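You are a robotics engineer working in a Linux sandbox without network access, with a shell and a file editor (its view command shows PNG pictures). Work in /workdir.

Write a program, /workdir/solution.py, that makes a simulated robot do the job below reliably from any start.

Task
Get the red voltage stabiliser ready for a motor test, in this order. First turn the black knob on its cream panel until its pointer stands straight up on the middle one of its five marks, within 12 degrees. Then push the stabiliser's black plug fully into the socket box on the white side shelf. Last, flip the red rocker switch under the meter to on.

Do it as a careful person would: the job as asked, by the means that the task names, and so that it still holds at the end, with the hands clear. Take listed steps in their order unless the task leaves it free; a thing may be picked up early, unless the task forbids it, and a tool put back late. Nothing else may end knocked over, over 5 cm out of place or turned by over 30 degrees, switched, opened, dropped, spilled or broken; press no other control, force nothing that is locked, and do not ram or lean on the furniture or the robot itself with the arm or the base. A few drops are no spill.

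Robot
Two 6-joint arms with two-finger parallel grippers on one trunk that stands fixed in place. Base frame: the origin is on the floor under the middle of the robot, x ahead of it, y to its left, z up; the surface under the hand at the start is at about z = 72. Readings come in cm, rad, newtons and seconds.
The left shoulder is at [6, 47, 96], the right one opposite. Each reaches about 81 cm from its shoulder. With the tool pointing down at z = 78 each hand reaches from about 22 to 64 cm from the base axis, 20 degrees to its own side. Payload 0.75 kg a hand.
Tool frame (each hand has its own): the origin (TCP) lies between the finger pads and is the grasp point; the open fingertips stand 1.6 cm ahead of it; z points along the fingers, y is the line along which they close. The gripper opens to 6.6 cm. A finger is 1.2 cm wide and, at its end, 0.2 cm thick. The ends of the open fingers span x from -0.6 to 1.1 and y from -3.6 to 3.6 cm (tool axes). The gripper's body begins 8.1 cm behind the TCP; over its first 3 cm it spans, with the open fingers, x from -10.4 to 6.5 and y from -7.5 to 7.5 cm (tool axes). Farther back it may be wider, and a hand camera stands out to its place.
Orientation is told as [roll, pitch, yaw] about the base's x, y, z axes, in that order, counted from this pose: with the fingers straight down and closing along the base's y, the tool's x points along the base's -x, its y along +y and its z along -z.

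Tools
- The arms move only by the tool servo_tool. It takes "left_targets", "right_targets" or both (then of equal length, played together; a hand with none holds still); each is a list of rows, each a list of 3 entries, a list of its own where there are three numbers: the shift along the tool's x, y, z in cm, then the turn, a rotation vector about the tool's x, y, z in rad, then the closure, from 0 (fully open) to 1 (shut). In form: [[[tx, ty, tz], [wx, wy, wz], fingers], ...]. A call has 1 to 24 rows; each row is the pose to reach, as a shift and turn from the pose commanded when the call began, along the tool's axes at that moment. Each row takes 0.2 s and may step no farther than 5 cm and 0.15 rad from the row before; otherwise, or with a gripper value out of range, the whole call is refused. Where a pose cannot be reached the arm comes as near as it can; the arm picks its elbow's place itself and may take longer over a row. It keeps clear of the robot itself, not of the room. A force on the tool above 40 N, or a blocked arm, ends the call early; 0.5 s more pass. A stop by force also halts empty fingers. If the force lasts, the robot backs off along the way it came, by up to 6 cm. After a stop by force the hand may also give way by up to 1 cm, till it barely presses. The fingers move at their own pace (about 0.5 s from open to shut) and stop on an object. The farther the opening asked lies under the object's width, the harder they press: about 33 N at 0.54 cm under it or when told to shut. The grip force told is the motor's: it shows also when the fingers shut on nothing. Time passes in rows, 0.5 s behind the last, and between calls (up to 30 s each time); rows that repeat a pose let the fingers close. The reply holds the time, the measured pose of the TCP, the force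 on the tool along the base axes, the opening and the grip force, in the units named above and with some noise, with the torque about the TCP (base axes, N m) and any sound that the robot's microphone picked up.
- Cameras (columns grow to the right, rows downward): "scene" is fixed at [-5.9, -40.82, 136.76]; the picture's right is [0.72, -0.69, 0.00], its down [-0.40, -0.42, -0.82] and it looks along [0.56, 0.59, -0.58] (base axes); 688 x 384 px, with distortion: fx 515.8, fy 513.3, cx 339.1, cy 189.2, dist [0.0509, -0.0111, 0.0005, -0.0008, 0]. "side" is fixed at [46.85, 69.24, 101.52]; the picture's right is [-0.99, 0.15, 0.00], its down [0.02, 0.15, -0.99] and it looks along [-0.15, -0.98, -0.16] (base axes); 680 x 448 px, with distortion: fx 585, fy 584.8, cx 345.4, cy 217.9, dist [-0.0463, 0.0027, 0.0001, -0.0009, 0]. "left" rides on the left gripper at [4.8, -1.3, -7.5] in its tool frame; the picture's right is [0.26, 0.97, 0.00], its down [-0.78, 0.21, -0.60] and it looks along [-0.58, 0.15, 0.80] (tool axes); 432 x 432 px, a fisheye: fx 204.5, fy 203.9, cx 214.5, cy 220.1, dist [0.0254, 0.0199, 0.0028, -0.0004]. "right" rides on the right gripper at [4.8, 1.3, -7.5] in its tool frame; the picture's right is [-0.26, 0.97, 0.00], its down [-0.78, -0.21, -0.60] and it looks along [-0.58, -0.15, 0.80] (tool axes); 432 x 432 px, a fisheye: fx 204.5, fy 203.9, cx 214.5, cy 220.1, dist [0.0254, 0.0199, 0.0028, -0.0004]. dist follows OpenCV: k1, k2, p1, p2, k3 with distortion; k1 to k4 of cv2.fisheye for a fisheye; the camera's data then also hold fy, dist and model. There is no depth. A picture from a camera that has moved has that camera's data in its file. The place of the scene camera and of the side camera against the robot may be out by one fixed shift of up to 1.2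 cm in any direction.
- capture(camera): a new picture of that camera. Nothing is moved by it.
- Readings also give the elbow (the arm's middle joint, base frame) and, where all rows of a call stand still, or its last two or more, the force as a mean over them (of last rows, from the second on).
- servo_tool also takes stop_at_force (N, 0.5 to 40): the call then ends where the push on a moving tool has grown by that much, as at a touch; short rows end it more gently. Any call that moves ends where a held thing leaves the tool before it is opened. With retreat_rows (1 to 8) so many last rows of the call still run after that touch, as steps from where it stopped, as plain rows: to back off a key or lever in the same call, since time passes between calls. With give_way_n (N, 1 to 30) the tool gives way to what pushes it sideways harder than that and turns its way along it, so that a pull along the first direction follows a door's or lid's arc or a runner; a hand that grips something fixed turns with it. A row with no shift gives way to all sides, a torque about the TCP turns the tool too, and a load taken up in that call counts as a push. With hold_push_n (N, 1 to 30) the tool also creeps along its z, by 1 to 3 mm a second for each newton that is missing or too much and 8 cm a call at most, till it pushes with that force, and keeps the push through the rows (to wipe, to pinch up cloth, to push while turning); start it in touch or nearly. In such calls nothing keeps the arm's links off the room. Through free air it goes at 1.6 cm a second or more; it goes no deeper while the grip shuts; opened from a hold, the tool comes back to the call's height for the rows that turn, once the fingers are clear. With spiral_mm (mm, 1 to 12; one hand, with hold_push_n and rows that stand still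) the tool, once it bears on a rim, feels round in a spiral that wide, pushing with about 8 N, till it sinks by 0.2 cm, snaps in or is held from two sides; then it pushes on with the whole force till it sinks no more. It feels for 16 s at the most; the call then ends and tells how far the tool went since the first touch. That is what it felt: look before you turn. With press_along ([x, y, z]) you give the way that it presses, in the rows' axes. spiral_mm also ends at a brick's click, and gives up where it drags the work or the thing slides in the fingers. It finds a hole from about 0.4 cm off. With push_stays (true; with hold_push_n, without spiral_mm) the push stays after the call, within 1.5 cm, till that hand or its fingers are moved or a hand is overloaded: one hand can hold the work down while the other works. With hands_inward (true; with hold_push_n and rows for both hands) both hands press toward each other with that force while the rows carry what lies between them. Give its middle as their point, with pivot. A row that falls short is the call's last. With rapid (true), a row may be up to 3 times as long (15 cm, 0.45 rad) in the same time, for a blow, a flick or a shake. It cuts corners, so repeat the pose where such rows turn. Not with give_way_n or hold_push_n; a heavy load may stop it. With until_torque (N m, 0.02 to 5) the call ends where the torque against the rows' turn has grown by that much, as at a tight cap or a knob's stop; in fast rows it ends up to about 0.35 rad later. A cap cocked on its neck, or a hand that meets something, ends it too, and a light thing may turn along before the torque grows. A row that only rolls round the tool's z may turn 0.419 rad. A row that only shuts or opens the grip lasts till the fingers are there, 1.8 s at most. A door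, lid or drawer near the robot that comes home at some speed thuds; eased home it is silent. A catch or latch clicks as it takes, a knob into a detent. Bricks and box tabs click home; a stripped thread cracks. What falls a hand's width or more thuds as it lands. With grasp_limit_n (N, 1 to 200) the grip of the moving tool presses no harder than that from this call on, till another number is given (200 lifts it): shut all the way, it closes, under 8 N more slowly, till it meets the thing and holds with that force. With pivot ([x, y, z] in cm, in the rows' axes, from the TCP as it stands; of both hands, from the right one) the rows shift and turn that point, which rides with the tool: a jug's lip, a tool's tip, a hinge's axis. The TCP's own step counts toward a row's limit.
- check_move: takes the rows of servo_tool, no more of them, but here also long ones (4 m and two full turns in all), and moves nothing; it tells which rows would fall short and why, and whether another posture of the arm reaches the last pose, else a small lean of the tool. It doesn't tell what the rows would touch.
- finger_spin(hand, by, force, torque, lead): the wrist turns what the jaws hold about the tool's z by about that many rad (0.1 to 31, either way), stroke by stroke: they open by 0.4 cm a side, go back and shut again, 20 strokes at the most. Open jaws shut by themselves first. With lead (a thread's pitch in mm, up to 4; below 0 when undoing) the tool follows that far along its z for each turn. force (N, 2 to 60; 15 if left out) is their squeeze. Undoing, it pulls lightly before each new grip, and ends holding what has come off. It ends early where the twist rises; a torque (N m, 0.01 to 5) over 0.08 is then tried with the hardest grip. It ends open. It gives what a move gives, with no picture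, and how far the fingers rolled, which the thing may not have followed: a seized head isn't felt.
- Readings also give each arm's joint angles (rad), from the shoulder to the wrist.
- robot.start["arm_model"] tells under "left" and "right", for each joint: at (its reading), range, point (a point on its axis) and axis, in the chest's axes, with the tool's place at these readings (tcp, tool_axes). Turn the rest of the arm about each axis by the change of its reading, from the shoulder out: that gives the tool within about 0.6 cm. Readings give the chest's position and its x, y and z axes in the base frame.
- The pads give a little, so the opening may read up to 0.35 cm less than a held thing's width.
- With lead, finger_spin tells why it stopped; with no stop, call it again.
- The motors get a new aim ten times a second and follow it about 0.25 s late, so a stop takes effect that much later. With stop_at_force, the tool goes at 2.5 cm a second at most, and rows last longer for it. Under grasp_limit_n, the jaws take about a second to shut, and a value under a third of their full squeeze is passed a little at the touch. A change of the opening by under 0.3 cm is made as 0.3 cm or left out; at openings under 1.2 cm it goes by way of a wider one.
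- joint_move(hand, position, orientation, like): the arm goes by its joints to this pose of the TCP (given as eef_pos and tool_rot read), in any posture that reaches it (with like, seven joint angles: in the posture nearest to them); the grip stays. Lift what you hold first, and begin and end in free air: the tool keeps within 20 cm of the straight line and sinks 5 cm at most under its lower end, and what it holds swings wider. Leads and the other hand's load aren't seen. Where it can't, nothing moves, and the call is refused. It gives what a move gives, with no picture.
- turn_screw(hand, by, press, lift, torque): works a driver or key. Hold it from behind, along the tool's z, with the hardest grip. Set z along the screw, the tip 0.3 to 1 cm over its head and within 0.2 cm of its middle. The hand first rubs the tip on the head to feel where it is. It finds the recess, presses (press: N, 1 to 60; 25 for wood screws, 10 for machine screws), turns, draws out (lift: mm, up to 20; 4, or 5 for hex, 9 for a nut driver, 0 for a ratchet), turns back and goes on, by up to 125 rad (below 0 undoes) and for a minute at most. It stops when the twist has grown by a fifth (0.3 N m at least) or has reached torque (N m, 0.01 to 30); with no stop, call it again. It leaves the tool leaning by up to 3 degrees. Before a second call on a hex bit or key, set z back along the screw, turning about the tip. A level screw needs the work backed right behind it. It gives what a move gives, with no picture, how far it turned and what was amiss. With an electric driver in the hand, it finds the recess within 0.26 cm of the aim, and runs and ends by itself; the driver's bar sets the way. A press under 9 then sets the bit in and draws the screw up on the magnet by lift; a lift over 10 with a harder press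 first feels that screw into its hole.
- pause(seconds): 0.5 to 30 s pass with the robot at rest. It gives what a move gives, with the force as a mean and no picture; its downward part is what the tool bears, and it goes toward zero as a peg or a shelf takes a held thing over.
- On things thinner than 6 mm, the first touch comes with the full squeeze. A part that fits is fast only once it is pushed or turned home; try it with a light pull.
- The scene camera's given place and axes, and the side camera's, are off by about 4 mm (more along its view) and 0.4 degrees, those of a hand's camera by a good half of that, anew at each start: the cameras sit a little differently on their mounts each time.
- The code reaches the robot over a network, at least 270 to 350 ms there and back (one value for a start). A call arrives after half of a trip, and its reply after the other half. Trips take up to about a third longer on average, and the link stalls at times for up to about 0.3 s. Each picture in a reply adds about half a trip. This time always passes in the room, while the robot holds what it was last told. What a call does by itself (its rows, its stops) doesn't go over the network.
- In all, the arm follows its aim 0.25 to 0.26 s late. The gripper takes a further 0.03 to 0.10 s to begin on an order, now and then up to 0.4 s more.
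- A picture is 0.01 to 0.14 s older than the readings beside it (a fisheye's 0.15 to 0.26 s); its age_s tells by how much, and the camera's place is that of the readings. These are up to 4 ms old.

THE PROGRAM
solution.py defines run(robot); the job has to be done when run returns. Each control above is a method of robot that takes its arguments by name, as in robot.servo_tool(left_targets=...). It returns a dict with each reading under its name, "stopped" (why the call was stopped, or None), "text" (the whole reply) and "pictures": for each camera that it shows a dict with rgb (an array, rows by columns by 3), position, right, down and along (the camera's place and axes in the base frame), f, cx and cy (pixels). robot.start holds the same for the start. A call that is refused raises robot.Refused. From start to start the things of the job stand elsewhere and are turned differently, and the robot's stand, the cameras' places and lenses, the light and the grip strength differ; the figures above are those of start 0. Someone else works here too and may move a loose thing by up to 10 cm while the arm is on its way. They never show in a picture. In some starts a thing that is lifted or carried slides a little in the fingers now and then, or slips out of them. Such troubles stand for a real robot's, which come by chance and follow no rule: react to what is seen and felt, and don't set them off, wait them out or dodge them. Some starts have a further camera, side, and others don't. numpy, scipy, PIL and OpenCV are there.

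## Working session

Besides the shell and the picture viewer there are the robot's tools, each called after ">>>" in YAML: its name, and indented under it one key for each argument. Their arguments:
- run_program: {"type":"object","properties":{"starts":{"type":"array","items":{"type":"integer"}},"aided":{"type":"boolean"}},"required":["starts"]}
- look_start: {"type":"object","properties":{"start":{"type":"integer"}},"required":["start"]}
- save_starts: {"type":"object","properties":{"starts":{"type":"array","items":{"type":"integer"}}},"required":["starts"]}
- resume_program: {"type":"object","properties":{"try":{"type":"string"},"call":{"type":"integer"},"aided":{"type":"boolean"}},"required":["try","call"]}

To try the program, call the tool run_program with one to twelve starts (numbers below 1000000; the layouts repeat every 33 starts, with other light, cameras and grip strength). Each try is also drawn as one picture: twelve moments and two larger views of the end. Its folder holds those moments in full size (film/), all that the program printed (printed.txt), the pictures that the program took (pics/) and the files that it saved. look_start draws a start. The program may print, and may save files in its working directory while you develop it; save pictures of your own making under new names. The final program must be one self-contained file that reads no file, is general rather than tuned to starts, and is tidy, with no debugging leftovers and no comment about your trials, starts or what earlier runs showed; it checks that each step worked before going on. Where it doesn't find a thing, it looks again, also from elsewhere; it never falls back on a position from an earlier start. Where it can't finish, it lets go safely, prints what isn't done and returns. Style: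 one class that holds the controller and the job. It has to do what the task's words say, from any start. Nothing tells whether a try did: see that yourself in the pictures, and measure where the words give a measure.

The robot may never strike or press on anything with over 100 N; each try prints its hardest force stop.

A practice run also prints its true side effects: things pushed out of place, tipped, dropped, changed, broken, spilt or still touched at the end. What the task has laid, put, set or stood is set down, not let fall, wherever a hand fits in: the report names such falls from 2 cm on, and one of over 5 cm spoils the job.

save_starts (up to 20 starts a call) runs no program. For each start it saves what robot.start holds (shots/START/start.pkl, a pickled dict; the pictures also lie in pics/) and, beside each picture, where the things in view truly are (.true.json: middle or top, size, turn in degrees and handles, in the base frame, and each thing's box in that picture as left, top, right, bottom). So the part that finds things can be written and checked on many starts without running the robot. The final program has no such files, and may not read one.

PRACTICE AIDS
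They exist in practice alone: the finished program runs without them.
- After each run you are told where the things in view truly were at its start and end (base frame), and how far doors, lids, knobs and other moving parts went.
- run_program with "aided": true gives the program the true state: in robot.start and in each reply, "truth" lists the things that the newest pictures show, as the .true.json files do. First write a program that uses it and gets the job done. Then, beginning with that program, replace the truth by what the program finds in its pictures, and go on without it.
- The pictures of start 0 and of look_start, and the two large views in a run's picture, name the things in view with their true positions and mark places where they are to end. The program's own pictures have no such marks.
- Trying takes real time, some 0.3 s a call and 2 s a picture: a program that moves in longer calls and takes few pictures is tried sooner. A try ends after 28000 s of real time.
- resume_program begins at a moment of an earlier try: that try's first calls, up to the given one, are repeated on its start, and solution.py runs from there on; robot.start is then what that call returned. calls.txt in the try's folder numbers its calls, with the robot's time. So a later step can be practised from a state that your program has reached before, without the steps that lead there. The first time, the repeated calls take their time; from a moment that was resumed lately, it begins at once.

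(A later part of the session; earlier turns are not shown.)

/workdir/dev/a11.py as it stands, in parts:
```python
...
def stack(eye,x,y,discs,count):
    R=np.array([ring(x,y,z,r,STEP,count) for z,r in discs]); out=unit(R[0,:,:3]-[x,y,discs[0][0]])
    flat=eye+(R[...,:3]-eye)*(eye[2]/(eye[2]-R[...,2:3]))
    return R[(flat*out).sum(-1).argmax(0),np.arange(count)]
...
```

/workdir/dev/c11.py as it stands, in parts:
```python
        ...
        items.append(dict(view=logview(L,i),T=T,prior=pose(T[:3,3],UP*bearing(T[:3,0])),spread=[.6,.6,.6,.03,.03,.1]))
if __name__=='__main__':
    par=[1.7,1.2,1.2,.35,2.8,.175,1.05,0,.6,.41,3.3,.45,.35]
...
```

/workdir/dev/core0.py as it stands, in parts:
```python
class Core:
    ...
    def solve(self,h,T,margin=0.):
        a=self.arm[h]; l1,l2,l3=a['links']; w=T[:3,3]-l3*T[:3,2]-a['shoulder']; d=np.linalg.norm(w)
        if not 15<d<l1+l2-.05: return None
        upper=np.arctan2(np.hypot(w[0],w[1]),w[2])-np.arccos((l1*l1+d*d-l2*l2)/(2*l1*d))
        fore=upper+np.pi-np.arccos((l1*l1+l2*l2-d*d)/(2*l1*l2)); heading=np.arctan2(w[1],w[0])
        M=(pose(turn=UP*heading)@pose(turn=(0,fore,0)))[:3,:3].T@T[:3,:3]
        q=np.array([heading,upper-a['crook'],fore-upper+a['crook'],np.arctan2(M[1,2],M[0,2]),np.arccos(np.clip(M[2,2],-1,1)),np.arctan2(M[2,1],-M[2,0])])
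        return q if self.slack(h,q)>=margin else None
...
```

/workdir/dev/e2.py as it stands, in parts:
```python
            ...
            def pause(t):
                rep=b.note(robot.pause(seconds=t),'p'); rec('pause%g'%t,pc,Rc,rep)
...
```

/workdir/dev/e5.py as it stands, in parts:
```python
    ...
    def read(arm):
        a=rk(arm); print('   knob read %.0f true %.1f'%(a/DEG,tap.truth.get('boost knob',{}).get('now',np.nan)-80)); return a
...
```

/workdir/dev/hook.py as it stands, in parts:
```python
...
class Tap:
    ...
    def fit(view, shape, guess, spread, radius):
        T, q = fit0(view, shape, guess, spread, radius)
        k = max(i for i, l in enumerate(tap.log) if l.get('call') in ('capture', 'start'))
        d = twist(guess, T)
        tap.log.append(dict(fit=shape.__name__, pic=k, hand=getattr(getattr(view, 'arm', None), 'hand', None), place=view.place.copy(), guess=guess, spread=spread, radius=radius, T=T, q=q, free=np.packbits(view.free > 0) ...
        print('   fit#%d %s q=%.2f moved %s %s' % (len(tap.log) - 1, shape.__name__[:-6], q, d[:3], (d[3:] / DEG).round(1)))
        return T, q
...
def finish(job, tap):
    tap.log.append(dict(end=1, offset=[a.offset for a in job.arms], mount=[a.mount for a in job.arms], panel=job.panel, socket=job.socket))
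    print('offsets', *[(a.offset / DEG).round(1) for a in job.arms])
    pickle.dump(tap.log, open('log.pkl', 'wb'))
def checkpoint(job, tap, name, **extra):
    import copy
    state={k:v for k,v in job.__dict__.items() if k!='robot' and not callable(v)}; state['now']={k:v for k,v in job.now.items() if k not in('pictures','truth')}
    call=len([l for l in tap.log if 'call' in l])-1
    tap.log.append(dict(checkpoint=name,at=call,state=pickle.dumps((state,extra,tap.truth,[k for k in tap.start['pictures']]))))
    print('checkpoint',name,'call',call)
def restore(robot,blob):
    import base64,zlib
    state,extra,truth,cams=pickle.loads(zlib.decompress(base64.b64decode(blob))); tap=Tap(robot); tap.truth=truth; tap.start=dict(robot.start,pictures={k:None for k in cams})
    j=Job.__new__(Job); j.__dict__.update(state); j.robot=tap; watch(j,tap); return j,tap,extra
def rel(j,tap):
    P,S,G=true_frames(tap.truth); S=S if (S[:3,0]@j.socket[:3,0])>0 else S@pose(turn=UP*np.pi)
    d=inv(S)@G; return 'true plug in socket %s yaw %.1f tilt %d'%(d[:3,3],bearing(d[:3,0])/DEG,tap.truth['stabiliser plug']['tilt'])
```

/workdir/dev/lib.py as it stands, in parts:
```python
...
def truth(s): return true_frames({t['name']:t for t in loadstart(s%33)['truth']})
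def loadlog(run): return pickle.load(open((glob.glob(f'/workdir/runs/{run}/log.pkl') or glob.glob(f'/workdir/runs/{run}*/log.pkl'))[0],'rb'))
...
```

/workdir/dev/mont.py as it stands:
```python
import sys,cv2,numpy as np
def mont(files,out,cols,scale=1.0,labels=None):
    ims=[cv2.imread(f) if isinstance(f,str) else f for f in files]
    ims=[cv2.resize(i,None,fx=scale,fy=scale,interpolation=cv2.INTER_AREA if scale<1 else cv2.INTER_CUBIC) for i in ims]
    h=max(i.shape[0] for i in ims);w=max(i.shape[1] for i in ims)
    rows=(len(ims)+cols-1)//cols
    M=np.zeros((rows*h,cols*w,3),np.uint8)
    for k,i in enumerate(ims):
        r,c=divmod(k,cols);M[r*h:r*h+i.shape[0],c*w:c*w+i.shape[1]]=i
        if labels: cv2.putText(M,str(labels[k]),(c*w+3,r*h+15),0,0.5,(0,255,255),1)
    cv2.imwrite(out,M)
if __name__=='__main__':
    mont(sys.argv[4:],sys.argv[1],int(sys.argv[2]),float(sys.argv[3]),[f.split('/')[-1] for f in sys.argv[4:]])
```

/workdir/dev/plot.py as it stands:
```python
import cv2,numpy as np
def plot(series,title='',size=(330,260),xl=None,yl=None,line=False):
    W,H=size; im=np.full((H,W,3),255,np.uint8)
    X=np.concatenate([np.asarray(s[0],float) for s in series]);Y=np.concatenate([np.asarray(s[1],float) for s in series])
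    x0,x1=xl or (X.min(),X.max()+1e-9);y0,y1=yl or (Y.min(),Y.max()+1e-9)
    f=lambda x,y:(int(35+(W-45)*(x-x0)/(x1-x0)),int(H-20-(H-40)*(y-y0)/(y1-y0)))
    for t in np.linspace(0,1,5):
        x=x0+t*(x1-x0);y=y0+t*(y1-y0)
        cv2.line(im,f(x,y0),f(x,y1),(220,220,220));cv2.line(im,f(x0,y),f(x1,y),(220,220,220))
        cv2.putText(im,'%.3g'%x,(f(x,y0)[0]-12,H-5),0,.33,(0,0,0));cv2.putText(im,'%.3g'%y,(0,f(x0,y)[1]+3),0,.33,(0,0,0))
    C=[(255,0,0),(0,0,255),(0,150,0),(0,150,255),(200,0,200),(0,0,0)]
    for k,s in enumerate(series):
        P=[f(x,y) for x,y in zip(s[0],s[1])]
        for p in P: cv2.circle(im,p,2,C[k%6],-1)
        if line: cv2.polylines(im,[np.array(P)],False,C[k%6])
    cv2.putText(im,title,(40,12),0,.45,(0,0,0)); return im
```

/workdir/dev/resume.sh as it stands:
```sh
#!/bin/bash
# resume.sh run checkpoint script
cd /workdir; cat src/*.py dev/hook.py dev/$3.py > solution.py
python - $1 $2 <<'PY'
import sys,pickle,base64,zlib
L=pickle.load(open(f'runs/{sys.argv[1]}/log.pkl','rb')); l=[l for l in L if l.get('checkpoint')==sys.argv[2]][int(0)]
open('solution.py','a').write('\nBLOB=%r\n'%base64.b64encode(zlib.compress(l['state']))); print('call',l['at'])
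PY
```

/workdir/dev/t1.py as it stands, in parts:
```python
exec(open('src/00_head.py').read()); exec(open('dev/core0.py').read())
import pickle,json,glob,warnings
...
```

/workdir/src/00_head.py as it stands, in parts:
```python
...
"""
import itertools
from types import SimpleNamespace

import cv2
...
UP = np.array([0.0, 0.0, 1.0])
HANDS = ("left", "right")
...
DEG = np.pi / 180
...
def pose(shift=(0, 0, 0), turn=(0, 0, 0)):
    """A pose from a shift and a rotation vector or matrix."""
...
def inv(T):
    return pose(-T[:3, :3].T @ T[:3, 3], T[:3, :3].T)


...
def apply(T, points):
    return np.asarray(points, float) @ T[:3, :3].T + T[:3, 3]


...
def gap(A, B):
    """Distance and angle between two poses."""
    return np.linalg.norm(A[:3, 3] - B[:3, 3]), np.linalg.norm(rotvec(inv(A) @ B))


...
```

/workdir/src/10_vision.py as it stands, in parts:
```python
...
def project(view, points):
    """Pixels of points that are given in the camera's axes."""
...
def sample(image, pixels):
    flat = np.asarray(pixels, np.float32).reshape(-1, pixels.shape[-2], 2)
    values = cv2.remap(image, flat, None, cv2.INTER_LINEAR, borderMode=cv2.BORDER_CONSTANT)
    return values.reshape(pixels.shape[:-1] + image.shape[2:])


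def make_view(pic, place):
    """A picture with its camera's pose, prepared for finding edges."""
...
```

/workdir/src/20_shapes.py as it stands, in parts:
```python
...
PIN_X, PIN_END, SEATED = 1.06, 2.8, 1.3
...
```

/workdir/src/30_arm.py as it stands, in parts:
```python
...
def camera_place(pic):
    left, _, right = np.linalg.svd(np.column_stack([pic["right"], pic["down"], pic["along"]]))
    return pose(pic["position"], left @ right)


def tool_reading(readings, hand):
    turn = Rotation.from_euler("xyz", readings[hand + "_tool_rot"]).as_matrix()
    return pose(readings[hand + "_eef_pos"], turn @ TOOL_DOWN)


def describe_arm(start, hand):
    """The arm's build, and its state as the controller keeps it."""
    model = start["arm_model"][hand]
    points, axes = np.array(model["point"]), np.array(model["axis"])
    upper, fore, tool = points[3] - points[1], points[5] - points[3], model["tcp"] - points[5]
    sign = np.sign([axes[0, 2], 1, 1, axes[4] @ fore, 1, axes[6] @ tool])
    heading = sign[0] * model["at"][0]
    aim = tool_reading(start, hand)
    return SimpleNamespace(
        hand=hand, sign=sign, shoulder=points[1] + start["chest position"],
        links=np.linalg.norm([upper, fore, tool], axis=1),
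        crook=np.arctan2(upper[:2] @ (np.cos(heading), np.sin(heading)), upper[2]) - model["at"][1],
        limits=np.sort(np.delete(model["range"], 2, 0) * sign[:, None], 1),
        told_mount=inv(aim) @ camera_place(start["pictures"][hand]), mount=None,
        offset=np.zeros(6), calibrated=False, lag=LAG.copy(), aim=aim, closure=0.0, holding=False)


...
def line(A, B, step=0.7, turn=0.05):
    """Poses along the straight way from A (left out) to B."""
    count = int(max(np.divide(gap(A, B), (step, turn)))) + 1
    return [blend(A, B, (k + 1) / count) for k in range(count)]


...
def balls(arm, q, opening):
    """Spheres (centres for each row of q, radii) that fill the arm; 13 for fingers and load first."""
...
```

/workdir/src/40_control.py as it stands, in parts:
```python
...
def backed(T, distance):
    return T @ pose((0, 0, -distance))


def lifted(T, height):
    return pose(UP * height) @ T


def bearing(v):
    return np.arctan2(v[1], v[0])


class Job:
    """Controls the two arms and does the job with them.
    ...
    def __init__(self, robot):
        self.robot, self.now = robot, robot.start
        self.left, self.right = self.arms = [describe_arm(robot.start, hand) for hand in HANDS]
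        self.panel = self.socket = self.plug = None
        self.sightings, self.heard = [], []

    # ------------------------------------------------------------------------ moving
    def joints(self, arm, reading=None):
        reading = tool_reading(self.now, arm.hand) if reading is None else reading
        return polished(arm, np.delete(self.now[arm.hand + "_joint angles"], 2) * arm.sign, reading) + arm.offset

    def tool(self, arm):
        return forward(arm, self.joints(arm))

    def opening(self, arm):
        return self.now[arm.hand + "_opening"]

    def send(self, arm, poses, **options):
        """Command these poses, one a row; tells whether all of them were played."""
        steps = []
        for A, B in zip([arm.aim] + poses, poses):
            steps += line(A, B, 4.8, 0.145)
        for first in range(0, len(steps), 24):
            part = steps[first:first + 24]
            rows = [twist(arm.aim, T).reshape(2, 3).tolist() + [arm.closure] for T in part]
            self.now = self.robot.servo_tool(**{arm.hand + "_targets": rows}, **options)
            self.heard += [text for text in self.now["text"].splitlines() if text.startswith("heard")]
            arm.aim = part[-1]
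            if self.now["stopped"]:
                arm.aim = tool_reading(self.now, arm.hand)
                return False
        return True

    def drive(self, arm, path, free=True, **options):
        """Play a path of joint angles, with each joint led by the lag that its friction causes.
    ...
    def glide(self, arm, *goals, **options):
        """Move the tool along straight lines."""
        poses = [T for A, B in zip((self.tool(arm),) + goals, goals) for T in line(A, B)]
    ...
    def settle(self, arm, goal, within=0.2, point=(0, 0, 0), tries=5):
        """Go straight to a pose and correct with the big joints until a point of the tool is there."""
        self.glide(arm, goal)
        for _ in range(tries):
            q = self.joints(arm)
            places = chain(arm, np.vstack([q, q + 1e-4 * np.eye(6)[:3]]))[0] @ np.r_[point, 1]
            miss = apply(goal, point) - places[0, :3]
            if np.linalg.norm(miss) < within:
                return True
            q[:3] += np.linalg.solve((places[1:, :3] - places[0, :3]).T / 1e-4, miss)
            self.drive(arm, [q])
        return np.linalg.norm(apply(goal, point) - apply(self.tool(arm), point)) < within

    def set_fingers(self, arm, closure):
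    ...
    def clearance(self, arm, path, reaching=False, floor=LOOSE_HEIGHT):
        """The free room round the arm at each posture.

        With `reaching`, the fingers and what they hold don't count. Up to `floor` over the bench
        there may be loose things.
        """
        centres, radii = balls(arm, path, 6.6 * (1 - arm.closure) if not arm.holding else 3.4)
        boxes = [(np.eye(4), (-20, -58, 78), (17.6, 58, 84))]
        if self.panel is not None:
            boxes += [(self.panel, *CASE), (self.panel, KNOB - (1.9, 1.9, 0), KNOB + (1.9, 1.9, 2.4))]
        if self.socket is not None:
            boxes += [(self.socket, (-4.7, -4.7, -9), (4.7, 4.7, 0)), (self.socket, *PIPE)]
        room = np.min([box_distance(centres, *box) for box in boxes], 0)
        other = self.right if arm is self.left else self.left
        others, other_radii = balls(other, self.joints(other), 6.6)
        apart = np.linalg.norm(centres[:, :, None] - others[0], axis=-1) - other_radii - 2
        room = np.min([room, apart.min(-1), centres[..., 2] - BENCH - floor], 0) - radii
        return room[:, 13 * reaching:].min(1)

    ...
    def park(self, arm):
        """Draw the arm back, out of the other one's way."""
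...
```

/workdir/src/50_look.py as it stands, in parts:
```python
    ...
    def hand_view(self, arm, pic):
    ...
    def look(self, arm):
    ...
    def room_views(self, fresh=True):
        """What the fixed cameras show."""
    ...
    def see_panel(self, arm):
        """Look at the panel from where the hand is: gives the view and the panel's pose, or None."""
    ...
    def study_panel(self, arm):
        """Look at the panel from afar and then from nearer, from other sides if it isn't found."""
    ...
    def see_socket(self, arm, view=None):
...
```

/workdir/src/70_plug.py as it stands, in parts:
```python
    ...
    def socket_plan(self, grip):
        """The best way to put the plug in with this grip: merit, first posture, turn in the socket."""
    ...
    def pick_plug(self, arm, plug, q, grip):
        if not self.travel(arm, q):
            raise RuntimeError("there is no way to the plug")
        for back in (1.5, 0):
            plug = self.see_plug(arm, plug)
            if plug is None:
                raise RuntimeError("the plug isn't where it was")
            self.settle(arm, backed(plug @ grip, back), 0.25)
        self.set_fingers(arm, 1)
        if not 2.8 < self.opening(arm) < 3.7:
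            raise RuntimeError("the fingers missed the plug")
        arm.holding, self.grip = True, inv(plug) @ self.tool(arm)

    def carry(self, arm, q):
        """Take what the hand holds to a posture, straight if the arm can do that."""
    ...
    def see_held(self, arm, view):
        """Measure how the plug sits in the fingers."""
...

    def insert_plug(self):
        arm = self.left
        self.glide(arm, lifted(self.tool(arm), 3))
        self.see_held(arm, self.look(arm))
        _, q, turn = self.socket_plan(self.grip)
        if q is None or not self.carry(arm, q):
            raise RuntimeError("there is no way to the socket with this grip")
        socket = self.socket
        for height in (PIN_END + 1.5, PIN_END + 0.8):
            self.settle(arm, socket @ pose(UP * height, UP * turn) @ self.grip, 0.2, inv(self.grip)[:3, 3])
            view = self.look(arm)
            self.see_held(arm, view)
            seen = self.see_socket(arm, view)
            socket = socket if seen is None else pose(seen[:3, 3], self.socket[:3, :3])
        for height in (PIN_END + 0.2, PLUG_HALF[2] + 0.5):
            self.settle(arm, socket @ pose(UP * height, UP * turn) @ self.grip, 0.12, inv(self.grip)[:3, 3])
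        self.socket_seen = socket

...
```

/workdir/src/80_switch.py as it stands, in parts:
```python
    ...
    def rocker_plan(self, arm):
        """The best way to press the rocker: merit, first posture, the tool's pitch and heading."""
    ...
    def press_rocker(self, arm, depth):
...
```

>>> run_program:
  starts: [0,2,7]
  aided: true

```text
start 0: the program ran to its end; ended at 162 s after 82 calls; force stops 0; side effects: none; picture: runs/017_start0/film.png
truly, at the start (base frame, cm): boost knob middle [44.1, -19.7, 79.6], turned to 0.0 degrees (shut 0.0, open 160.0); stabiliser plug middle [38.7, 3.3, 74.0], turned -127.0 degrees; socket middle [57.3, 6.4, 72.5], turned 45.0 degrees; stabiliser switch middle [51.9, -11.1, 75.6], turned to -12.0 degrees (shut -12.0, open 12.0); voltage stabiliser middle [58.6, -26.3, 80.6], turned 50.0 degrees; stabiliser cord middle [52.0, 6.2, 71.9]; purple slot pick middle [44.4, -30.2, 73.0], turned 140.0 degrees; bearing cup middle [41.9, -38.0, 72.8], turned 45.0 degrees; wooden tool handle middle [48.3, -36.2, 73.3], turned 146.0 degrees; insulation film square middle [25.2, -39.4, 72.0], its own corners [[26.6, -40.3, 72.0], [26.2, -38.0, 72.0], [23.9, -38.5, 72.0], [24.3, -40.7, 72.0]], 100% lying open; insulation film square middle [27.4, -42.6, 72.0], its own corners [[27.5, -44.3, 72.0], [29.0, -42.6, 72.0], [27.2, -41.0, 72.0], [25.7, -42.7, 72.0]], 100% lying open; insulation film square middle [22.7, -41.9, 72.0], its own corners [[23.7, -43.2, 72.0], [24.0, -40.9, 72.0], [21.6, -40.6, 72.0], [21.4, -42.9, 72.0]], 100% lying open; insulation film square middle [24.8, -45.2, 72.0], its own corners [[24.5, -46.8, 72.0], [26.4, -45.6, 72.0], [25.2, -43.6, 72.0], [23.2, -44.8, 72.0]],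 100% lying open; insulation film square middle [20.1, -44.5, 72.0], its own corners [[20.8, -46.0, 72.0], [21.7, -43.9, 72.0], [19.5, -42.9, 72.0], [18.6, -45.0, 72.0]], 100% lying open; insulation film square middle [22.3, -47.7, 72.0], its own corners [[21.5, -49.2, 72.0], [23.7, -48.6, 72.0], [23.1, -46.3, 72.0], [20.8, -46.9, 72.0]], 100% lying open; small motor rotor middle [44.9, -51.4, 74.0], turned 107.0 degrees
truly, at the end (base frame, cm): boost knob middle [44.1, -19.7, 79.6], turned to 0.0 degrees (shut 0.0, open 160.0); stabiliser plug middle [46.6, 4.8, 70.9], turned -95.0 degrees; socket middle [57.3, 6.4, 72.5], turned 45.0 degrees; stabiliser switch middle [51.9, -11.1, 75.6], turned to -12.0 degrees (shut -12.0, open 12.0); insulation film square middle [25.2, -39.4, 72.0], its own corners [[26.6, -40.3, 72.0], [26.2, -38.0, 72.0], [23.9, -38.5, 72.0], [24.3, -40.7, 72.0]], 100% lying open; insulation film square middle [27.4, -42.6, 72.0], its own corners [[27.5, -44.3, 72.0], [29.0, -42.6, 72.0], [27.2, -41.0, 72.0], [25.7, -42.7, 72.0]], 100% lying open; insulation film square middle [22.7, -41.9, 72.0], its own corners [[23.7, -43.2, 72.0], [24.0, -40.9, 72.0], [21.6, -40.6, 72.0], [21.4, -42.9, 72.0]], 100% lying open; insulation film square middle [24.8, -45.2, 72.0], its own corners [[24.5, -46.8, 72.0], [26.4, -45.6, 72.0], [25.2, -43.6, 72.0], [23.2, -44.8, 72.0]], 100% lying open; insulation film square middle [20.1, -44.5, 72.0], its own corners [[20.8, -46.0, 72.0], [21.7, -43.9, 72.0], [19.5, -42.9, 72.0], [18.6, -45.0, 72.0]], 100% lying open; insulation film square middle [22.3, -47.7, 72.0], its own corners [[21.5, -49.2, 72.0], [23.7, -48.6, 72.0], [23.1, -46.3, 72.0], [20.8, -46.9, 72.0]], 100% lying open; bearing cup middle [41.9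, -38.0, 72.8], turned 45.0 degrees; ball bearing middle [17.7, -49.2, 72.5], turned 45.0 degrees; ball bearing middle [15.5, -53.0, 72.5], turned 45.0 degrees; purple slot pick middle [44.4, -30.2, 73.0], turned 140.0 degrees; wooden tool handle middle [48.3, -36.2, 73.3], turned 146.0 degrees; small motor rotor middle [44.9, -51.4, 74.0], turned 107.0 degrees
truly, parts that move: boost knob turns from 0 (shut) to 160 (open) degrees: 0 at the start, 0 to 0 on the way, 0 at the end; stabiliser switch turns from -12 (shut) to 12 (open) degrees: -12 at the start, -12 to -12 on the way, -12 at the end
> study_panel left call 2
{'name': 'stabiliser plug', 'centre': [38.7, 3.3, 74.0], 'size': [3.4, 4.5, 4.0], 'yaw': -127.0, 'tilt': 2, 'foot_top_z': [72.0, 76.1]}
> pick_plug left call 16
drop at 0.15 [41.9   3.06 77.37]
[]
{'name': 'stabiliser plug', 'centre': [39.6, 2.8, 74.0], 'size': [3.4, 4.5, 4.0], 'yaw': -129.0, 'tilt': 0, 'foot_top_z': [72.0, 76.0]}
> pick_plug left call 35
drop at 0.4 [46.13  4.14 77.84]
[]
{'name': 'stabiliser plug', 'centre': [41.1, 1.1, 74.0], 'size': [3.4, 4.5, 4.0], 'yaw': -121.0, 'tilt': 2, 'foot_top_z': [72.0, 76.1]}
> pick_plug left call 57
drop at 0.65 [50.9   4.78 78.08]
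[]
{'name': 'stabiliser plug', 'centre': [46.6, 4.8, 70.9], 'size': [3.4, 4.5, 4.0], 'yaw': -95.0, 'tilt': 27, 'foot_top_z': [67.8, 73.9]}
{'name': 'stabiliser plug', 'centre': [46.6, 4.8, 70.9], 'size': [3.4, 4.5, 4.0], 'yaw': -95.0, 'tilt': 27, 'foot_top_z': [67.8, 73.9]}
checkpoint end call 82
offsets [-0.   0.1  0.1  0.   0.2  0.2] [ 0. -0.  0. -0. -0. -0.]

start 2: the program ran to its end; ended at 159 s after 74 calls; force stops 0; side effects: none; picture: runs/017_start2/film.png
truly, at the start (base frame, cm): boost knob middle [55.1, -7.7, 79.6], turned to 0.0 degrees (shut 0.0, open 160.0); stabiliser plug middle [33.2, 1.0, 74.0], turned 61.0 degrees; socket middle [46.0, 20.0, 72.5], turned 90.0 degrees; stabiliser switch middle [54.5, 3.9, 75.6], turned to -12.0 degrees (shut -12.0, open 12.0); stabiliser cord middle [51.7, 7.1, 75.2]; purple slot pick middle [62.7, -14.9, 73.0], turned -175.0 degrees; insulation film square middle [55.7, -35.0, 72.0], its own corners [[57.3, -34.7, 72.0], [55.4, -33.4, 72.0], [54.1, -35.3, 72.0], [56.0, -36.6, 72.0]], 100% lying open; voltage stabiliser middle [70.1, -2.2, 80.6], turned 95.0 degrees; bearing cup middle [66.5, -22.2, 72.8], turned 90.0 degrees; insulation film square middle [55.7, -38.6, 72.0], its own corners [[57.4, -38.8, 72.0], [55.9, -37.0, 72.0], [54.0, -38.4, 72.0], [55.5, -40.2, 72.0]], 100% lying open; wooden tool handle middle [69.7, -16.4, 73.3], turned -169.0 degrees; insulation film square middle [59.5, -39.4, 72.0], its own corners [[60.4, -40.8, 72.0], [60.9, -38.5, 72.0], [58.6, -38.0, 72.0], [58.1, -40.2, 72.0]], 100% lying open; insulation film square middle [55.7, -42.2, 72.0], its own corners [[57.2, -42.8, 72.0], [56.4, -40.7, 72.0], [54.2, -41.6, 72.0], [55.0, -43.7, 72.0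]], 100% lying open; insulation film square middle [59.5, -43.0, 72.0], its own corners [[60.0, -44.6, 72.0], [61.1, -42.6, 72.0], [59.0, -41.4, 72.0], [57.9, -43.4, 72.0]], 100% lying open; ball bearing middle [57.3, -47.3, 72.5], turned 90.0 degrees
truly, at the end (base frame, cm): boost knob middle [55.1, -7.7, 79.6], turned to 0.0 degrees (shut 0.0, open 160.0); stabiliser plug middle [35.3, 18.9, 71.0], turned 17.0 degrees; socket middle [46.0, 20.0, 72.5], turned 90.0 degrees; stabiliser switch middle [54.5, 3.9, 75.6], turned to -12.0 degrees (shut -12.0, open 12.0); insulation film square middle [55.7, -38.6, 72.0], its own corners [[57.4, -38.8, 72.0], [55.9, -37.0, 72.0], [54.0, -38.4, 72.0], [55.5, -40.2, 72.0]], 100% lying open; insulation film square middle [55.7, -35.0, 72.0], its own corners [[57.3, -34.7, 72.0], [55.4, -33.4, 72.0], [54.1, -35.3, 72.0], [56.0, -36.6, 72.0]], 100% lying open; insulation film square middle [55.7, -42.2, 72.0], its own corners [[57.2, -42.8, 72.0], [56.4, -40.7, 72.0], [54.2, -41.6, 72.0], [55.0, -43.7, 72.0]], 100% lying open
truly, parts that move: boost knob turns from 0 (shut) to 160 (open) degrees: 0 at the start, 0 to 0 on the way, 0 at the end; stabiliser switch turns from -12 (shut) to 12 (open) degrees: -12 at the start, -12 to -12 on the way, -12 at the end; voltmeter needle turns from 0 (shut) to 90 (open) degrees: -0 at the start, -0 to -0 on the way, -0 at the end
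> study_panel left call 2
{'name': 'stabiliser plug', 'centre': [33.2, 1.0, 74.0], 'size': [3.4, 4.5, 4.0], 'yaw': 61.0, 'tilt': 1, 'foot_top_z': [72.0, 76.0]}
> pick_plug left call 16
drop at 0.15 [33.81  3.58 77.55]
[]
{'name': 'stabiliser plug', 'centre': [34.5, 2.6, 74.0], 'size': [3.4, 4.5, 4.0], 'yaw': 64.0, 'tilt': 0, 'foot_top_z': [72.0, 76.0]}
> pick_plug left call 35
drop at 0.4 [37.3   8.23 77.92]
[]
{'name': 'stabiliser plug', 'centre': [34.6, 6.5, 74.0], 'size': [3.4, 4.5, 4.0], 'yaw': 52.0, 'tilt': 0, 'foot_top_z': [72.0, 76.0]}
> pick_plug left call 54
drop at 0.65 [40.97 12.77 78.11]
[]
{'name': 'stabiliser plug', 'centre': [35.3, 18.9, 71.0], 'size': [3.4, 4.5, 4.0], 'yaw': 17.0, 'tilt': 2, 'foot_top_z': [68.9, 73.1]}
{'name': 'stabiliser plug', 'centre': [35.3, 18.9, 71.0], 'size': [3.4, 4.5, 4.0], 'yaw': 17.0, 'tilt': 2, 'foot_top_z': [68.9, 73.1]}
checkpoint end call 74
offsets [ 0.   0.3 -0.5 -1.3  1.1 -0.4] [ 0.  0. -0. -0. -0. -0.]

start 7: the program ran to its end; ended at 200 s after 103 calls; force stops 0; side effects: none; picture: runs/017_start7/film.png
truly, at the start (base frame, cm): boost knob middle [40.5, -16.1, 79.6], turned to 0.0 degrees (shut 0.0, open 160.0); stabiliser plug middle [30.1, -2.0, 74.0], turned 148.0 degrees; socket middle [53.7, 9.9, 72.5], turned 45.0 degrees; stabiliser switch middle [48.4, -7.6, 75.6], turned to -12.0 degrees (shut -12.0, open 12.0); voltage stabiliser middle [55.1, -22.8, 80.6], turned 50.0 degrees; purple slot pick middle [40.9, -26.6, 73.0], turned 140.0 degrees; bearing cup middle [38.4, -34.5, 72.8], turned 45.0 degrees; wooden tool handle middle [44.7, -32.6, 73.3], turned 146.0 degrees; stabiliser cord middle [48.3, 7.1, 73.0]; steel pin middle [41.5, -40.5, 72.1], turned 45.0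 degrees; insulation film square middle [21.7, -35.9, 72.0], its own corners [[23.1, -36.8, 72.0], [22.7, -34.5, 72.0], [20.3, -34.9, 72.0], [20.7, -37.2, 72.0]], 100% lying open; insulation film square middle [23.8, -39.1, 72.0], its own corners [[24.0, -40.8, 72.0], [25.5, -39.0, 72.0], [23.7, -37.5, 72.0], [22.2, -39.2, 72.0]], 100% lying open; insulation film square middle [19.2, -38.4, 72.0], its own corners [[20.2, -39.7, 72.0], [20.5, -37.4, 72.0], [18.1, -37.1, 72.0], [17.8, -39.4, 72.0]], 100% lying open; capacitor with a cream lead middle [52.2, -37.6, 73.5], turned 146.0 degrees; insulation film square middle [21.3, -41.7, 72.0], its own corners [[20.9, -43.3, 72.0], [22.9, -42.1, 72.0], [21.6, -40.0, 72.0], [19.7, -41.2, 72.0]], 100% lying open; gas lighter middle [50.2, -42.7, 72.6], turned 7.0 degrees
truly, at the end (base frame, cm): boost knob middle [40.5, -16.1, 79.6], turned to 0.0 degrees (shut 0.0, open 160.0); stabiliser plug middle [47.2, 4.2, 69.9], turned -135.0 degrees; socket middle [53.7, 9.9, 72.5], turned 45.0 degrees; stabiliser switch middle [48.4, -7.6, 75.6], turned to -12.0 degrees (shut -12.0, open 12.0); insulation film square middle [23.8, -39.1, 72.0], its own corners [[24.0, -40.8, 72.0], [25.5, -39.0, 72.0], [23.7, -37.5, 72.0], [22.2, -39.2, 72.0]], 100% lying open; insulation film square middle [21.7, -35.9, 72.0], its own corners [[23.1, -36.8, 72.0], [22.7, -34.5, 72.0], [20.3, -34.9, 72.0], [20.7, -37.2, 72.0]], 100% lying open; insulation film square middle [21.3, -41.7, 72.0], its own corners [[20.9, -43.3, 72.0], [22.9, -42.1, 72.0], [21.6, -40.0, 72.0], [19.7, -41.2, 72.0]], 100% lying open; insulation film square middle [19.2, -38.4, 72.0], its own corners [[20.2, -39.7, 72.0], [20.5, -37.4, 72.0], [18.1, -37.1, 72.0],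 [17.8, -39.4, 72.0]], 100% lying open; insulation film square middle [18.7, -44.2, 72.0], its own corners [[17.9, -45.7, 72.0], [20.2, -45.1, 72.0], [19.5, -42.7, 72.0], [17.3, -43.3, 72.0]], 100% lying open; bearing cup middle [38.4, -34.5, 72.8], turned 45.0 degrees; insulation film square middle [16.6, -40.9, 72.0], its own corners [[17.2, -42.5, 72.0], [18.2, -40.4, 72.0], [16.0, -39.4, 72.0], [15.0, -41.5, 72.0]], 100% lying open; ball bearing middle [14.1, -45.7, 72.5], turned 45.0 degrees; small motor rotor middle [41.4, -47.9, 74.0], turned 107.0 degrees; wooden tool handle middle [44.7, -32.6, 73.3], turned 146.0 degrees; purple slot pick middle [40.9, -26.6, 73.0], turned 140.0 degrees; ball bearing middle [12.0, -49.5, 72.5], turned 45.0 degrees
truly, parts that move: boost knob turns from 0 (shut) to 160 (open) degrees: 0 at the start, 0 to 0 on the way, 0 at the end; stabiliser switch turns from -12 (shut) to 12 (open) degrees: -12 at the start, -12 to -12 on the way, -12 at the end; voltmeter needle turns from 0 (shut) to 90 (open) degrees: -0 at the start, -0 to -0 on the way, -0 at the end
> study_panel left call 2
{'name': 'stabiliser plug', 'centre': [30.1, -2.0, 74.0], 'size': [3.4, 4.5, 4.0], 'yaw': 148.0, 'tilt': 1, 'foot_top_z': [72.0, 76.0]}
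> pick_plug left call 15
   [call 29 servo_tool stopped: stopped in row 7 (left hand): the held thing left the tool; the commanded pose is now the measured one]
drop at 0.15 [33.97 -0.55 78.1 ]
[]
{'name': 'stabiliser plug', 'centre': [32.0, -0.1, 74.0], 'size': [3.4, 4.5, 4.0], 'yaw': 148.0, 'tilt': 2, 'foot_top_z': [72.0, 76.1]}
> pick_plug left call 39
drop at 0.4 [39.91  2.52 78.08]
[]
{'name': 'stabiliser plug', 'centre': [32.8, 0.9, 74.0], 'size': [3.4, 4.5, 4.0], 'yaw': 147.0, 'tilt': 1, 'foot_top_z': [72.0, 76.1]}
> pick_plug left call 58
drop at 0.65 [45.93  5.83 78.29]
[]
{'name': 'stabiliser plug', 'centre': [32.7, -0.1, 74.0], 'size': [3.4, 4.5, 4.0], 'yaw': 145.0, 'tilt': 1, 'foot_top_z': [72.0, 76.1]}
> pick_plug left call 77
drop at 0.85 [50.76  8.4  78.39]
[]
{'name': 'stabiliser plug', 'centre': [47.2, 4.2, 69.9], 'size': [3.4, 4.5, 4.0], 'yaw': -135.0, 'tilt': 9, 'foot_top_z': [67.4, 72.3]}
{'name': 'stabiliser plug', 'centre': [47.2, 4.2, 69.9], 'size': [3.4, 4.5, 4.0], 'yaw': -135.0, 'tilt': 9, 'foot_top_z': [67.4, 72.3]}
checkpoint end call 103
offsets [ 0.   0.1  0.3  2.1 -1.   0.8] [-0. -0.  0. -0.  0.  0.]
```

```bash
cd /workdir && python - <<'E'
exec(open('dev/lib.py').read())
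ims=[]
for s in (0,2,7):
    L=loadlog('017_start%d'%s); C=[l for l in L if l.get('call')=='capture']
    P=[(l['kw']['camera'],l['rep']['pictures'][l['kw']['camera']]['rgb']) for l in C]
    left=[p for c,p in P if c=='left'][-2:]; sc=[p for c,p in P if c=='scene'][-1]; sd=[p for c,p in P if c=='side'][-1:]
    row=[cv2.resize(x,(384,384)) for x in left]+[sc[:,150:650]]+[cv2.resize(sd[0],(583,384))[:,60:520] if sd else np.zeros((384,460,3),np.uint8)]
    ims.append(np.hstack(row))
cv2.imwrite('dev/m.png',np.clip(np.vstack(ims)[...,::-1]*1.25,0,255))
E
```

```text
[ WARN:0@0.786] global loadsave.cpp:1063 imwrite_ Unsupported depth image for selected encoder is fallbacked to CV_8U.
```

View /workdir/dev/m.png

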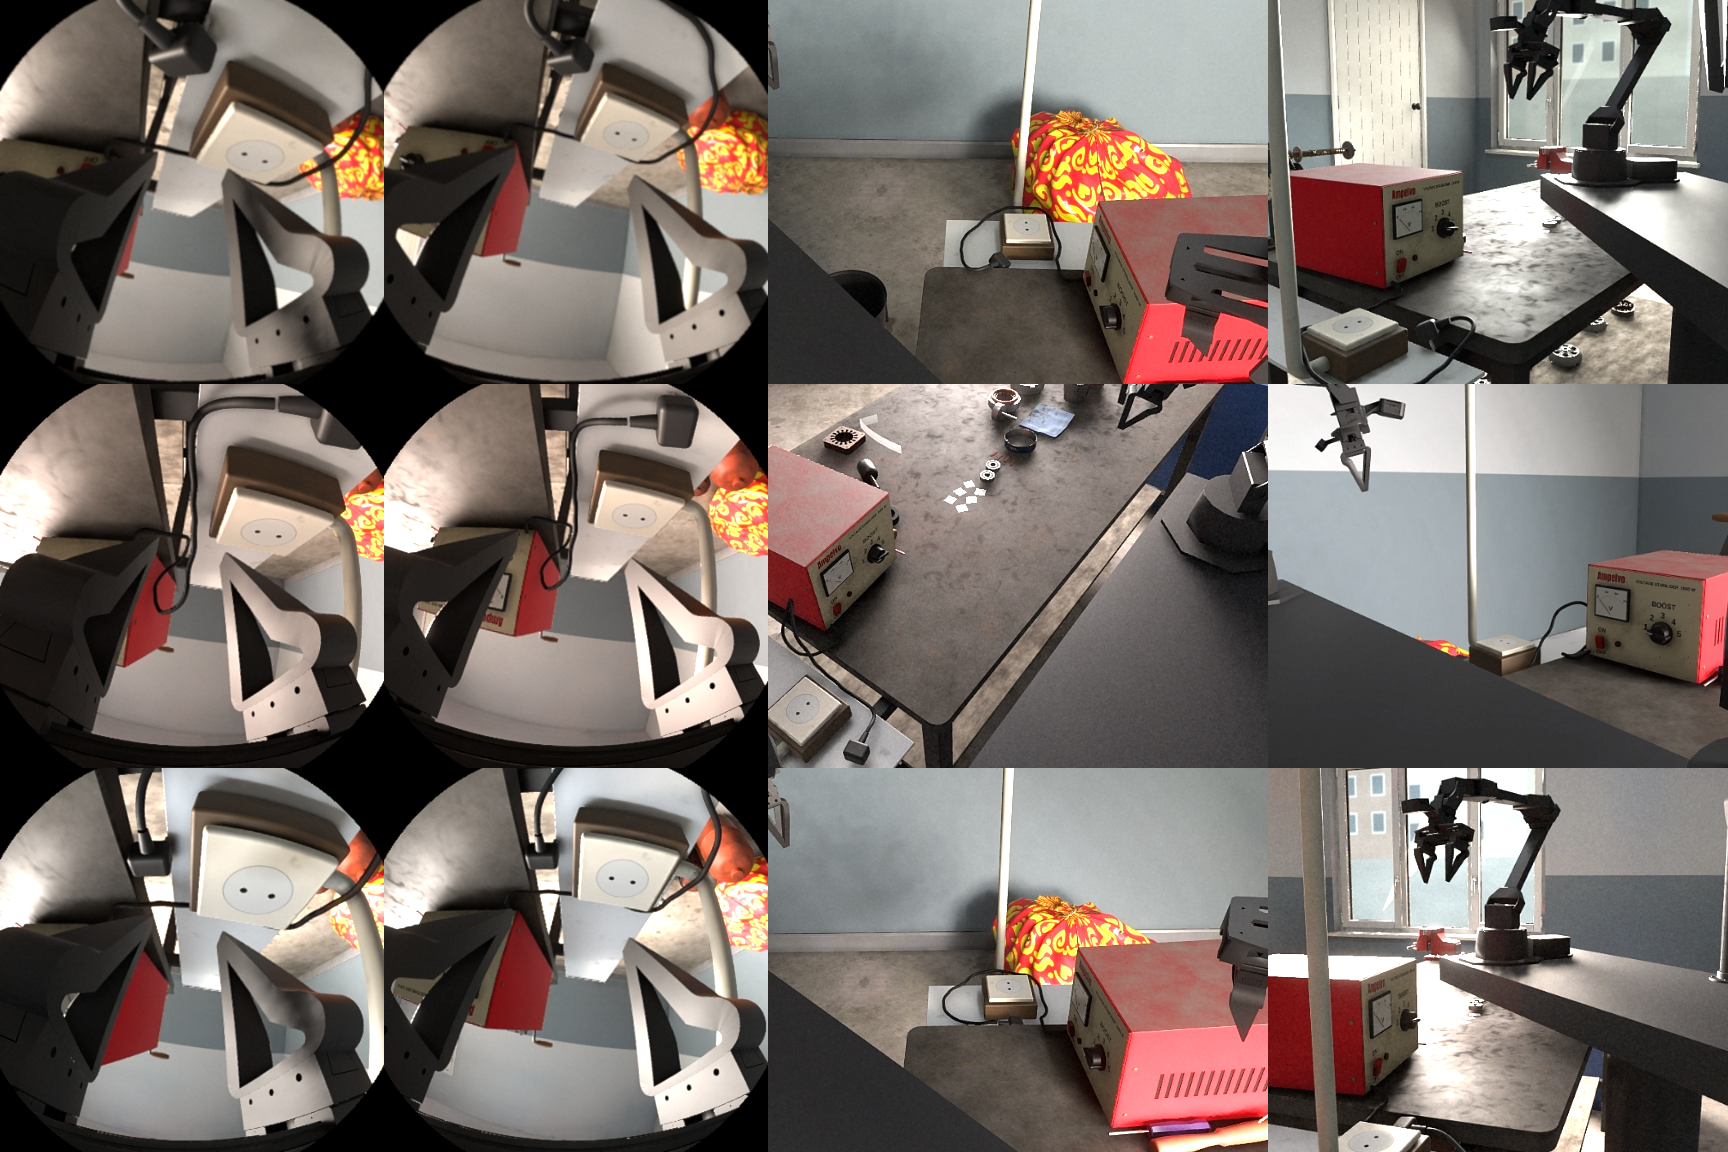

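```bash
cd /workdir && cat > dev/g1.py <<'E'
exec(open('dev/lib.py').read())
def replay(run,cp):
    L=loadlog(run); st=pickle.loads([l for l in L if l.get('checkpoint')==cp][0]['state']); j=Job.__new__(Job); j.__dict__.update(st[0]); j.robot=SimpleNamespace(start=L[0]['rep'])
    V=[]
    for l in L:
        if 'call' not in l: continue
        if 'left_opening' in l['rep']: j.now=l['rep']
        if l['call']=='capture':
            c=l['kw']['camera']; pic=l['rep']['pictures'][c]
            v=j.hand_view(j.left if c=='left' else j.right,pic) if c in HANDS else make_view(pic,camera_place(pic)); v.cam=c; v.truth={t['name']:t for t in l['rep'].get('truth',[])}; V.append(v)
    return j,V,st
if __name__=='__main__' and sys.argv[0].endswith('g1.py'):
    ims=[]
    for run,k in (('017_start7',-4),('017_start2',-4)):
        j,V,_=replay(run,'end'); v=[x for x in V if x.cam=='left'][-1]
        for z in (72,69):
            g=np.stack(np.meshgrid(np.arange(-20,12,.08),np.arange(28,-20,-.08)),-1); P=apply(j.socket,np.dstack([g,0*g[...,0]+z-j.socket[2,3]]))
            im=np.clip(sample(v.rgb,project(v,apply(inv(v.place),P)))[...,::-1]*1.5,0,255).astype(np.uint8).copy()
            for x in range(-20,12,2): cv2.line(im,(int((x+20)/.08),0),(int((x+20)/.08),12 if x%10 else 600),(0,255,0)); cv2.putText(im,str(x),(int((x+20)/.08)-8,24),0,.3,(0,255,255))
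            for y in range(-20,28,4): cv2.line(im,(0,int((28-y)/.08)),(12,int((28-y)/.08)),(0,255,0)); cv2.putText(im,str(y),(14,int((28-y)/.08)+3),0,.3,(0,255,255))
            ims.append(im)
        print(inv(j.socket)@j.panel)
    cv2.imwrite('dev/m.png',np.hstack(ims))
E
python dev/g1.py; python - <<'E'
exec(open('/workdir/dev/lib.py').read())
R=[]
for s in range(33):
    P,S,G=truth(s); S=S if S[:3,0]@(S[:3,3]-P[:3,3])>0 else S@pose(turn=UP*np.pi); R.append(np.r_[(inv(S)@P)[:3,3],bearing((inv(S)@P)[:3,2])/DEG,(inv(S)@G)[:2,3]])
R=np.array(R); print(R.min(0),R.max(0))
E
```

```text
[[ -0.99   0.    -0.1  -23.23]
 [ -0.1    0.     0.99  -9.84]
 [  0.     1.     0.    -1.27]
 [  0.     0.     0.     1.  ]]
[[ -1.     0.    -0.09 -23.37]
 [ -0.09   0.     1.    -8.77]
 [  0.     1.     0.    -1.34]
 [  0.     0.     0.     1.  ]]
[-23.47  -9.62  -1.4   95.   -30.67  -4.53] [-23.4   -9.55  -1.4   95.   -14.14  16.95]
```

View /workdir/dev/m.png

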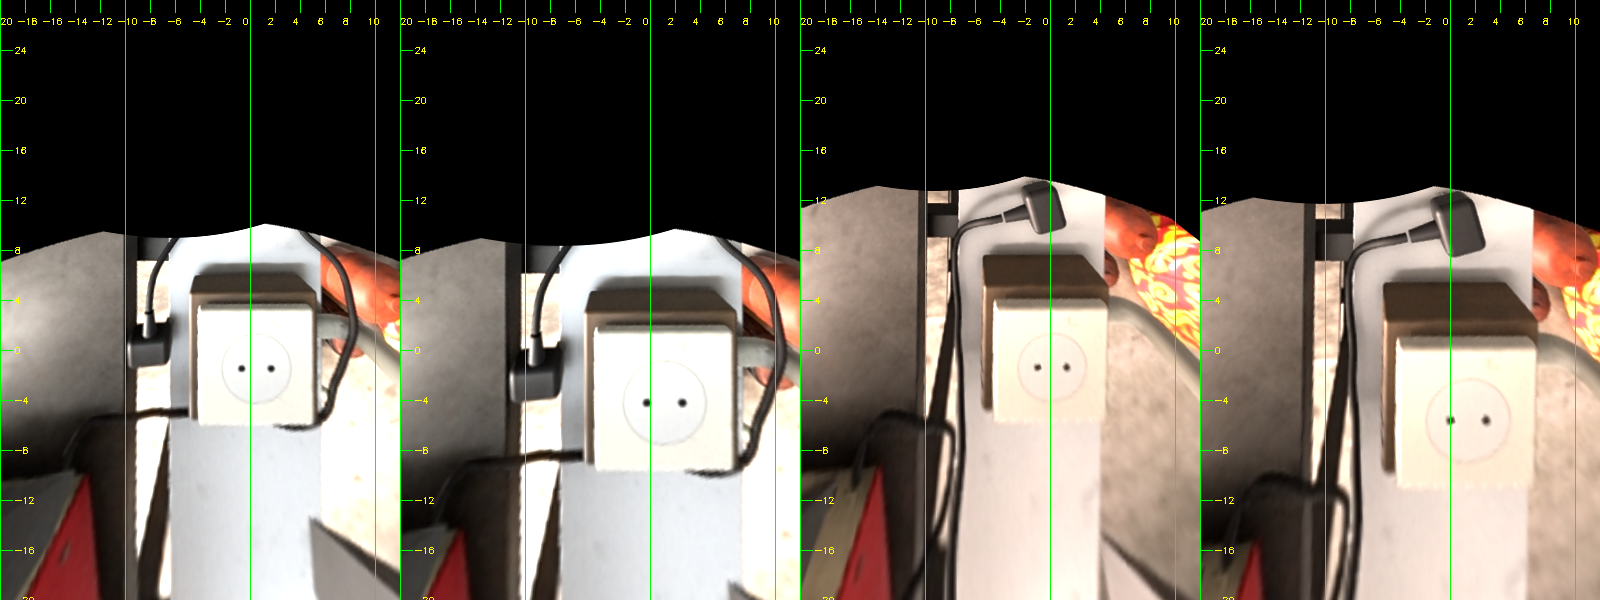

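```bash
cd /workdir && python - <<'E'
p='src/40_control.py'; s=open(p).read()
s=s.replace('''        self.panel = self.socket = self.plug = None
        self.sightings, self.heard = [], []
''','''        self.panel = self.socket = self.plug = self.grip = None
        self.sightings, self.heard = [], []
        self.latched = False
''')
s=s.replace('''        """Command these poses, one a row; tells whether all of them were played."""
        steps = []
''','''        """Command these poses, one a row; tells whether all of them were played."""
        steps, self.heard = [], []
''')
s=s.replace('''            self.heard += [text for text in self.now["text"].splitlines() if text.startswith("heard")]
            arm.aim = part[-1]
            if self.now["stopped"]:
                arm.aim = tool_reading(self.now, arm.hand)
                return False
        return True
''','''            arm.aim = tool_reading(self.now, arm.hand) if self.now["stopped"] else part[-1]
            self.listen()
            if arm.holding and self.opening(arm) < arm.holding - 0.5:
                arm.holding = 0
                raise RuntimeError("the plug has slipped out of the fingers")
            if self.now["stopped"]:
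                return False
        return True

    def listen(self):
        """The plug snaps as it goes home and pops if it comes out again."""
        for text in self.now["text"].splitlines():
            if text.startswith("heard"):
                self.heard += re.findall(r"\\w+", text)[1:]
        for sound in self.heard:
            self.latched = {"snap": True, "pop": False}.get(sound, self.latched)
''')
s=s.replace('''            if np.linalg.norm(miss) < within:
                return True
            q[:3] += np.linalg.solve((places[1:, :3] - places[0, :3]).T / 1e-4, miss)
            self.drive(arm, [q])
        return np.linalg.norm(apply(goal, point) - apply(self.tool(arm), point)) < within
''','''            if np.linalg.norm(miss) < within or self.heard:
                return
            q[:3] += np.linalg.solve((places[1:, :3] - places[0, :3]).T / 1e-4, miss)
            self.drive(arm, [q])
''')
s=s.replace("balls(arm, path, 6.6 * (1 - arm.closure) if not arm.holding else 3.4)","balls(arm, path, arm.holding or 6.6 * (1 - arm.closure))")
open(p,'w').write(s)
p='src/00_head.py'; s=open(p).read(); s=s.replace("import itertools\n","import itertools\nimport re\n"); open(p,'w').write(s)
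p='src/30_arm.py'; s=open(p).read(); s=s.replace("closure=0.0, holding=False)","closure=0.0, holding=0.0)"); open(p,'w').write(s)
p='src/70_plug.py'; s=open(p).read()
s=s.replace("arm.holding, self.grip = True, inv(plug) @ self.tool(arm)","arm.holding, self.grip = self.opening(arm), inv(plug) @ self.tool(arm)")
s=s[:s.index("    def insert_plug")]+'''    def align_plug(self, arm, turn):
        """Hold the pins straight over the holes; gives the socket's pose as the hand sees it."""
        socket = self.socket @ pose(turn=UP * turn)
        for height in (PIN_END + 1.5, PIN_END + 0.8, PIN_END + 0.8, PIN_END + 0.8):
            self.settle(arm, lifted(socket, height) @ self.grip, 0.2, inv(self.grip)[:3, 3])
            view = self.look(arm)
            self.see_held(arm, view)
            seen = self.see_socket(arm, view)
            socket = pose((self.socket if seen is None else seen)[:3, 3], self.socket[:3, :3]) @ pose(turn=UP * turn)
            far, askew = gap(self.tool(arm) @ inv(self.grip), lifted(socket, PIN_END + 0.8))
            if far < 0.4 and askew < 3 * DEG:
                break
        return socket

    def push_plug(self, arm, socket):
        """Lower the plug and push until it snaps in, or until it sinks past its seat."""
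        for height, within in ((PIN_END, 0.2), (SEATED + 0.5, 0.1)):
            self.settle(arm, lifted(socket, height) @ self.grip, within, inv(self.grip)[:3, 3])
        for depth in (0.35, 0.7, 1.05, 1.4):
            height = (inv(socket) @ self.tool(arm) @ inv(self.grip))[2, 3]
            if self.latched or (depth > 1 and height < SEATED - 0.45):
                return
            self.glide(arm, lifted(socket, SEATED - depth) @ self.grip, free=False)

    def insert_plug(self):
        arm = self.left
        self.glide(arm, lifted(self.tool(arm), 3))
        self.see_held(arm, self.look(arm))
        _, q, turn = self.socket_plan(self.grip)
        if q is None or not self.carry(arm, q):
            raise RuntimeError("there is no way to the socket with this grip")
        for x, y in ((0, 0), (0, 0), (0, 0.2), (0, -0.2), (0.2, 0), (-0.2, 0)):
            self.push_plug(arm, self.align_plug(arm, turn) @ pose((x, y, 0)))
            if self.latched:
                return self.let_go(arm)
            self.glide(arm, lifted(self.tool(arm), 2.5), free=False)
        raise RuntimeError("the plug doesn't go home")

    def let_go(self, arm):
        """Stop pushing, open the fingers and draw them back."""
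        self.drive(arm, [self.joints(arm)], free=False)
        self.set_fingers(arm, 0)
        arm.holding = 0
        self.glide(arm, backed(self.tool(arm), 4))
'''
open(p,'w').write(s)
E
cat > dev/e10.py <<'E'
def run(robot):
    j,tap,X=restore(robot,BLOB); a=j.left; j.latched=False; a.holding=3.3
    try:
        j.push_plug(a,j.align_plug(a,X['turn'])); print(j.latched); j.let_go(a); v=j.look(a); print(rel(j,tap),j.latched)
        j.fit(v,plug_shape,j.socket@pose(UP*SEATED,UP*X['turn']),[.3]*3+[.03]*3,10)
        j.park(a); checkpoint(j,tap,'out')
        print([j.rocker_plan(x)[::2] for x in j.arms])
        a=max(j.arms,key=lambda x:j.rocker_plan(x)[0])
        if not a.calibrated: j.study_panel(a)
        j.press_rocker(a,0.4); j.see_panel(a); j.robot.pause(seconds=2); j.see_panel(a); j.park(a); j.room_views()
    finally: finish(j,tap)
E
sed -i "s/def restore(robot,blob):/def restore(robot,blob):/" dev/hook.py; dev/resume.sh 015_start1 over e10
```

```text
call 29
```

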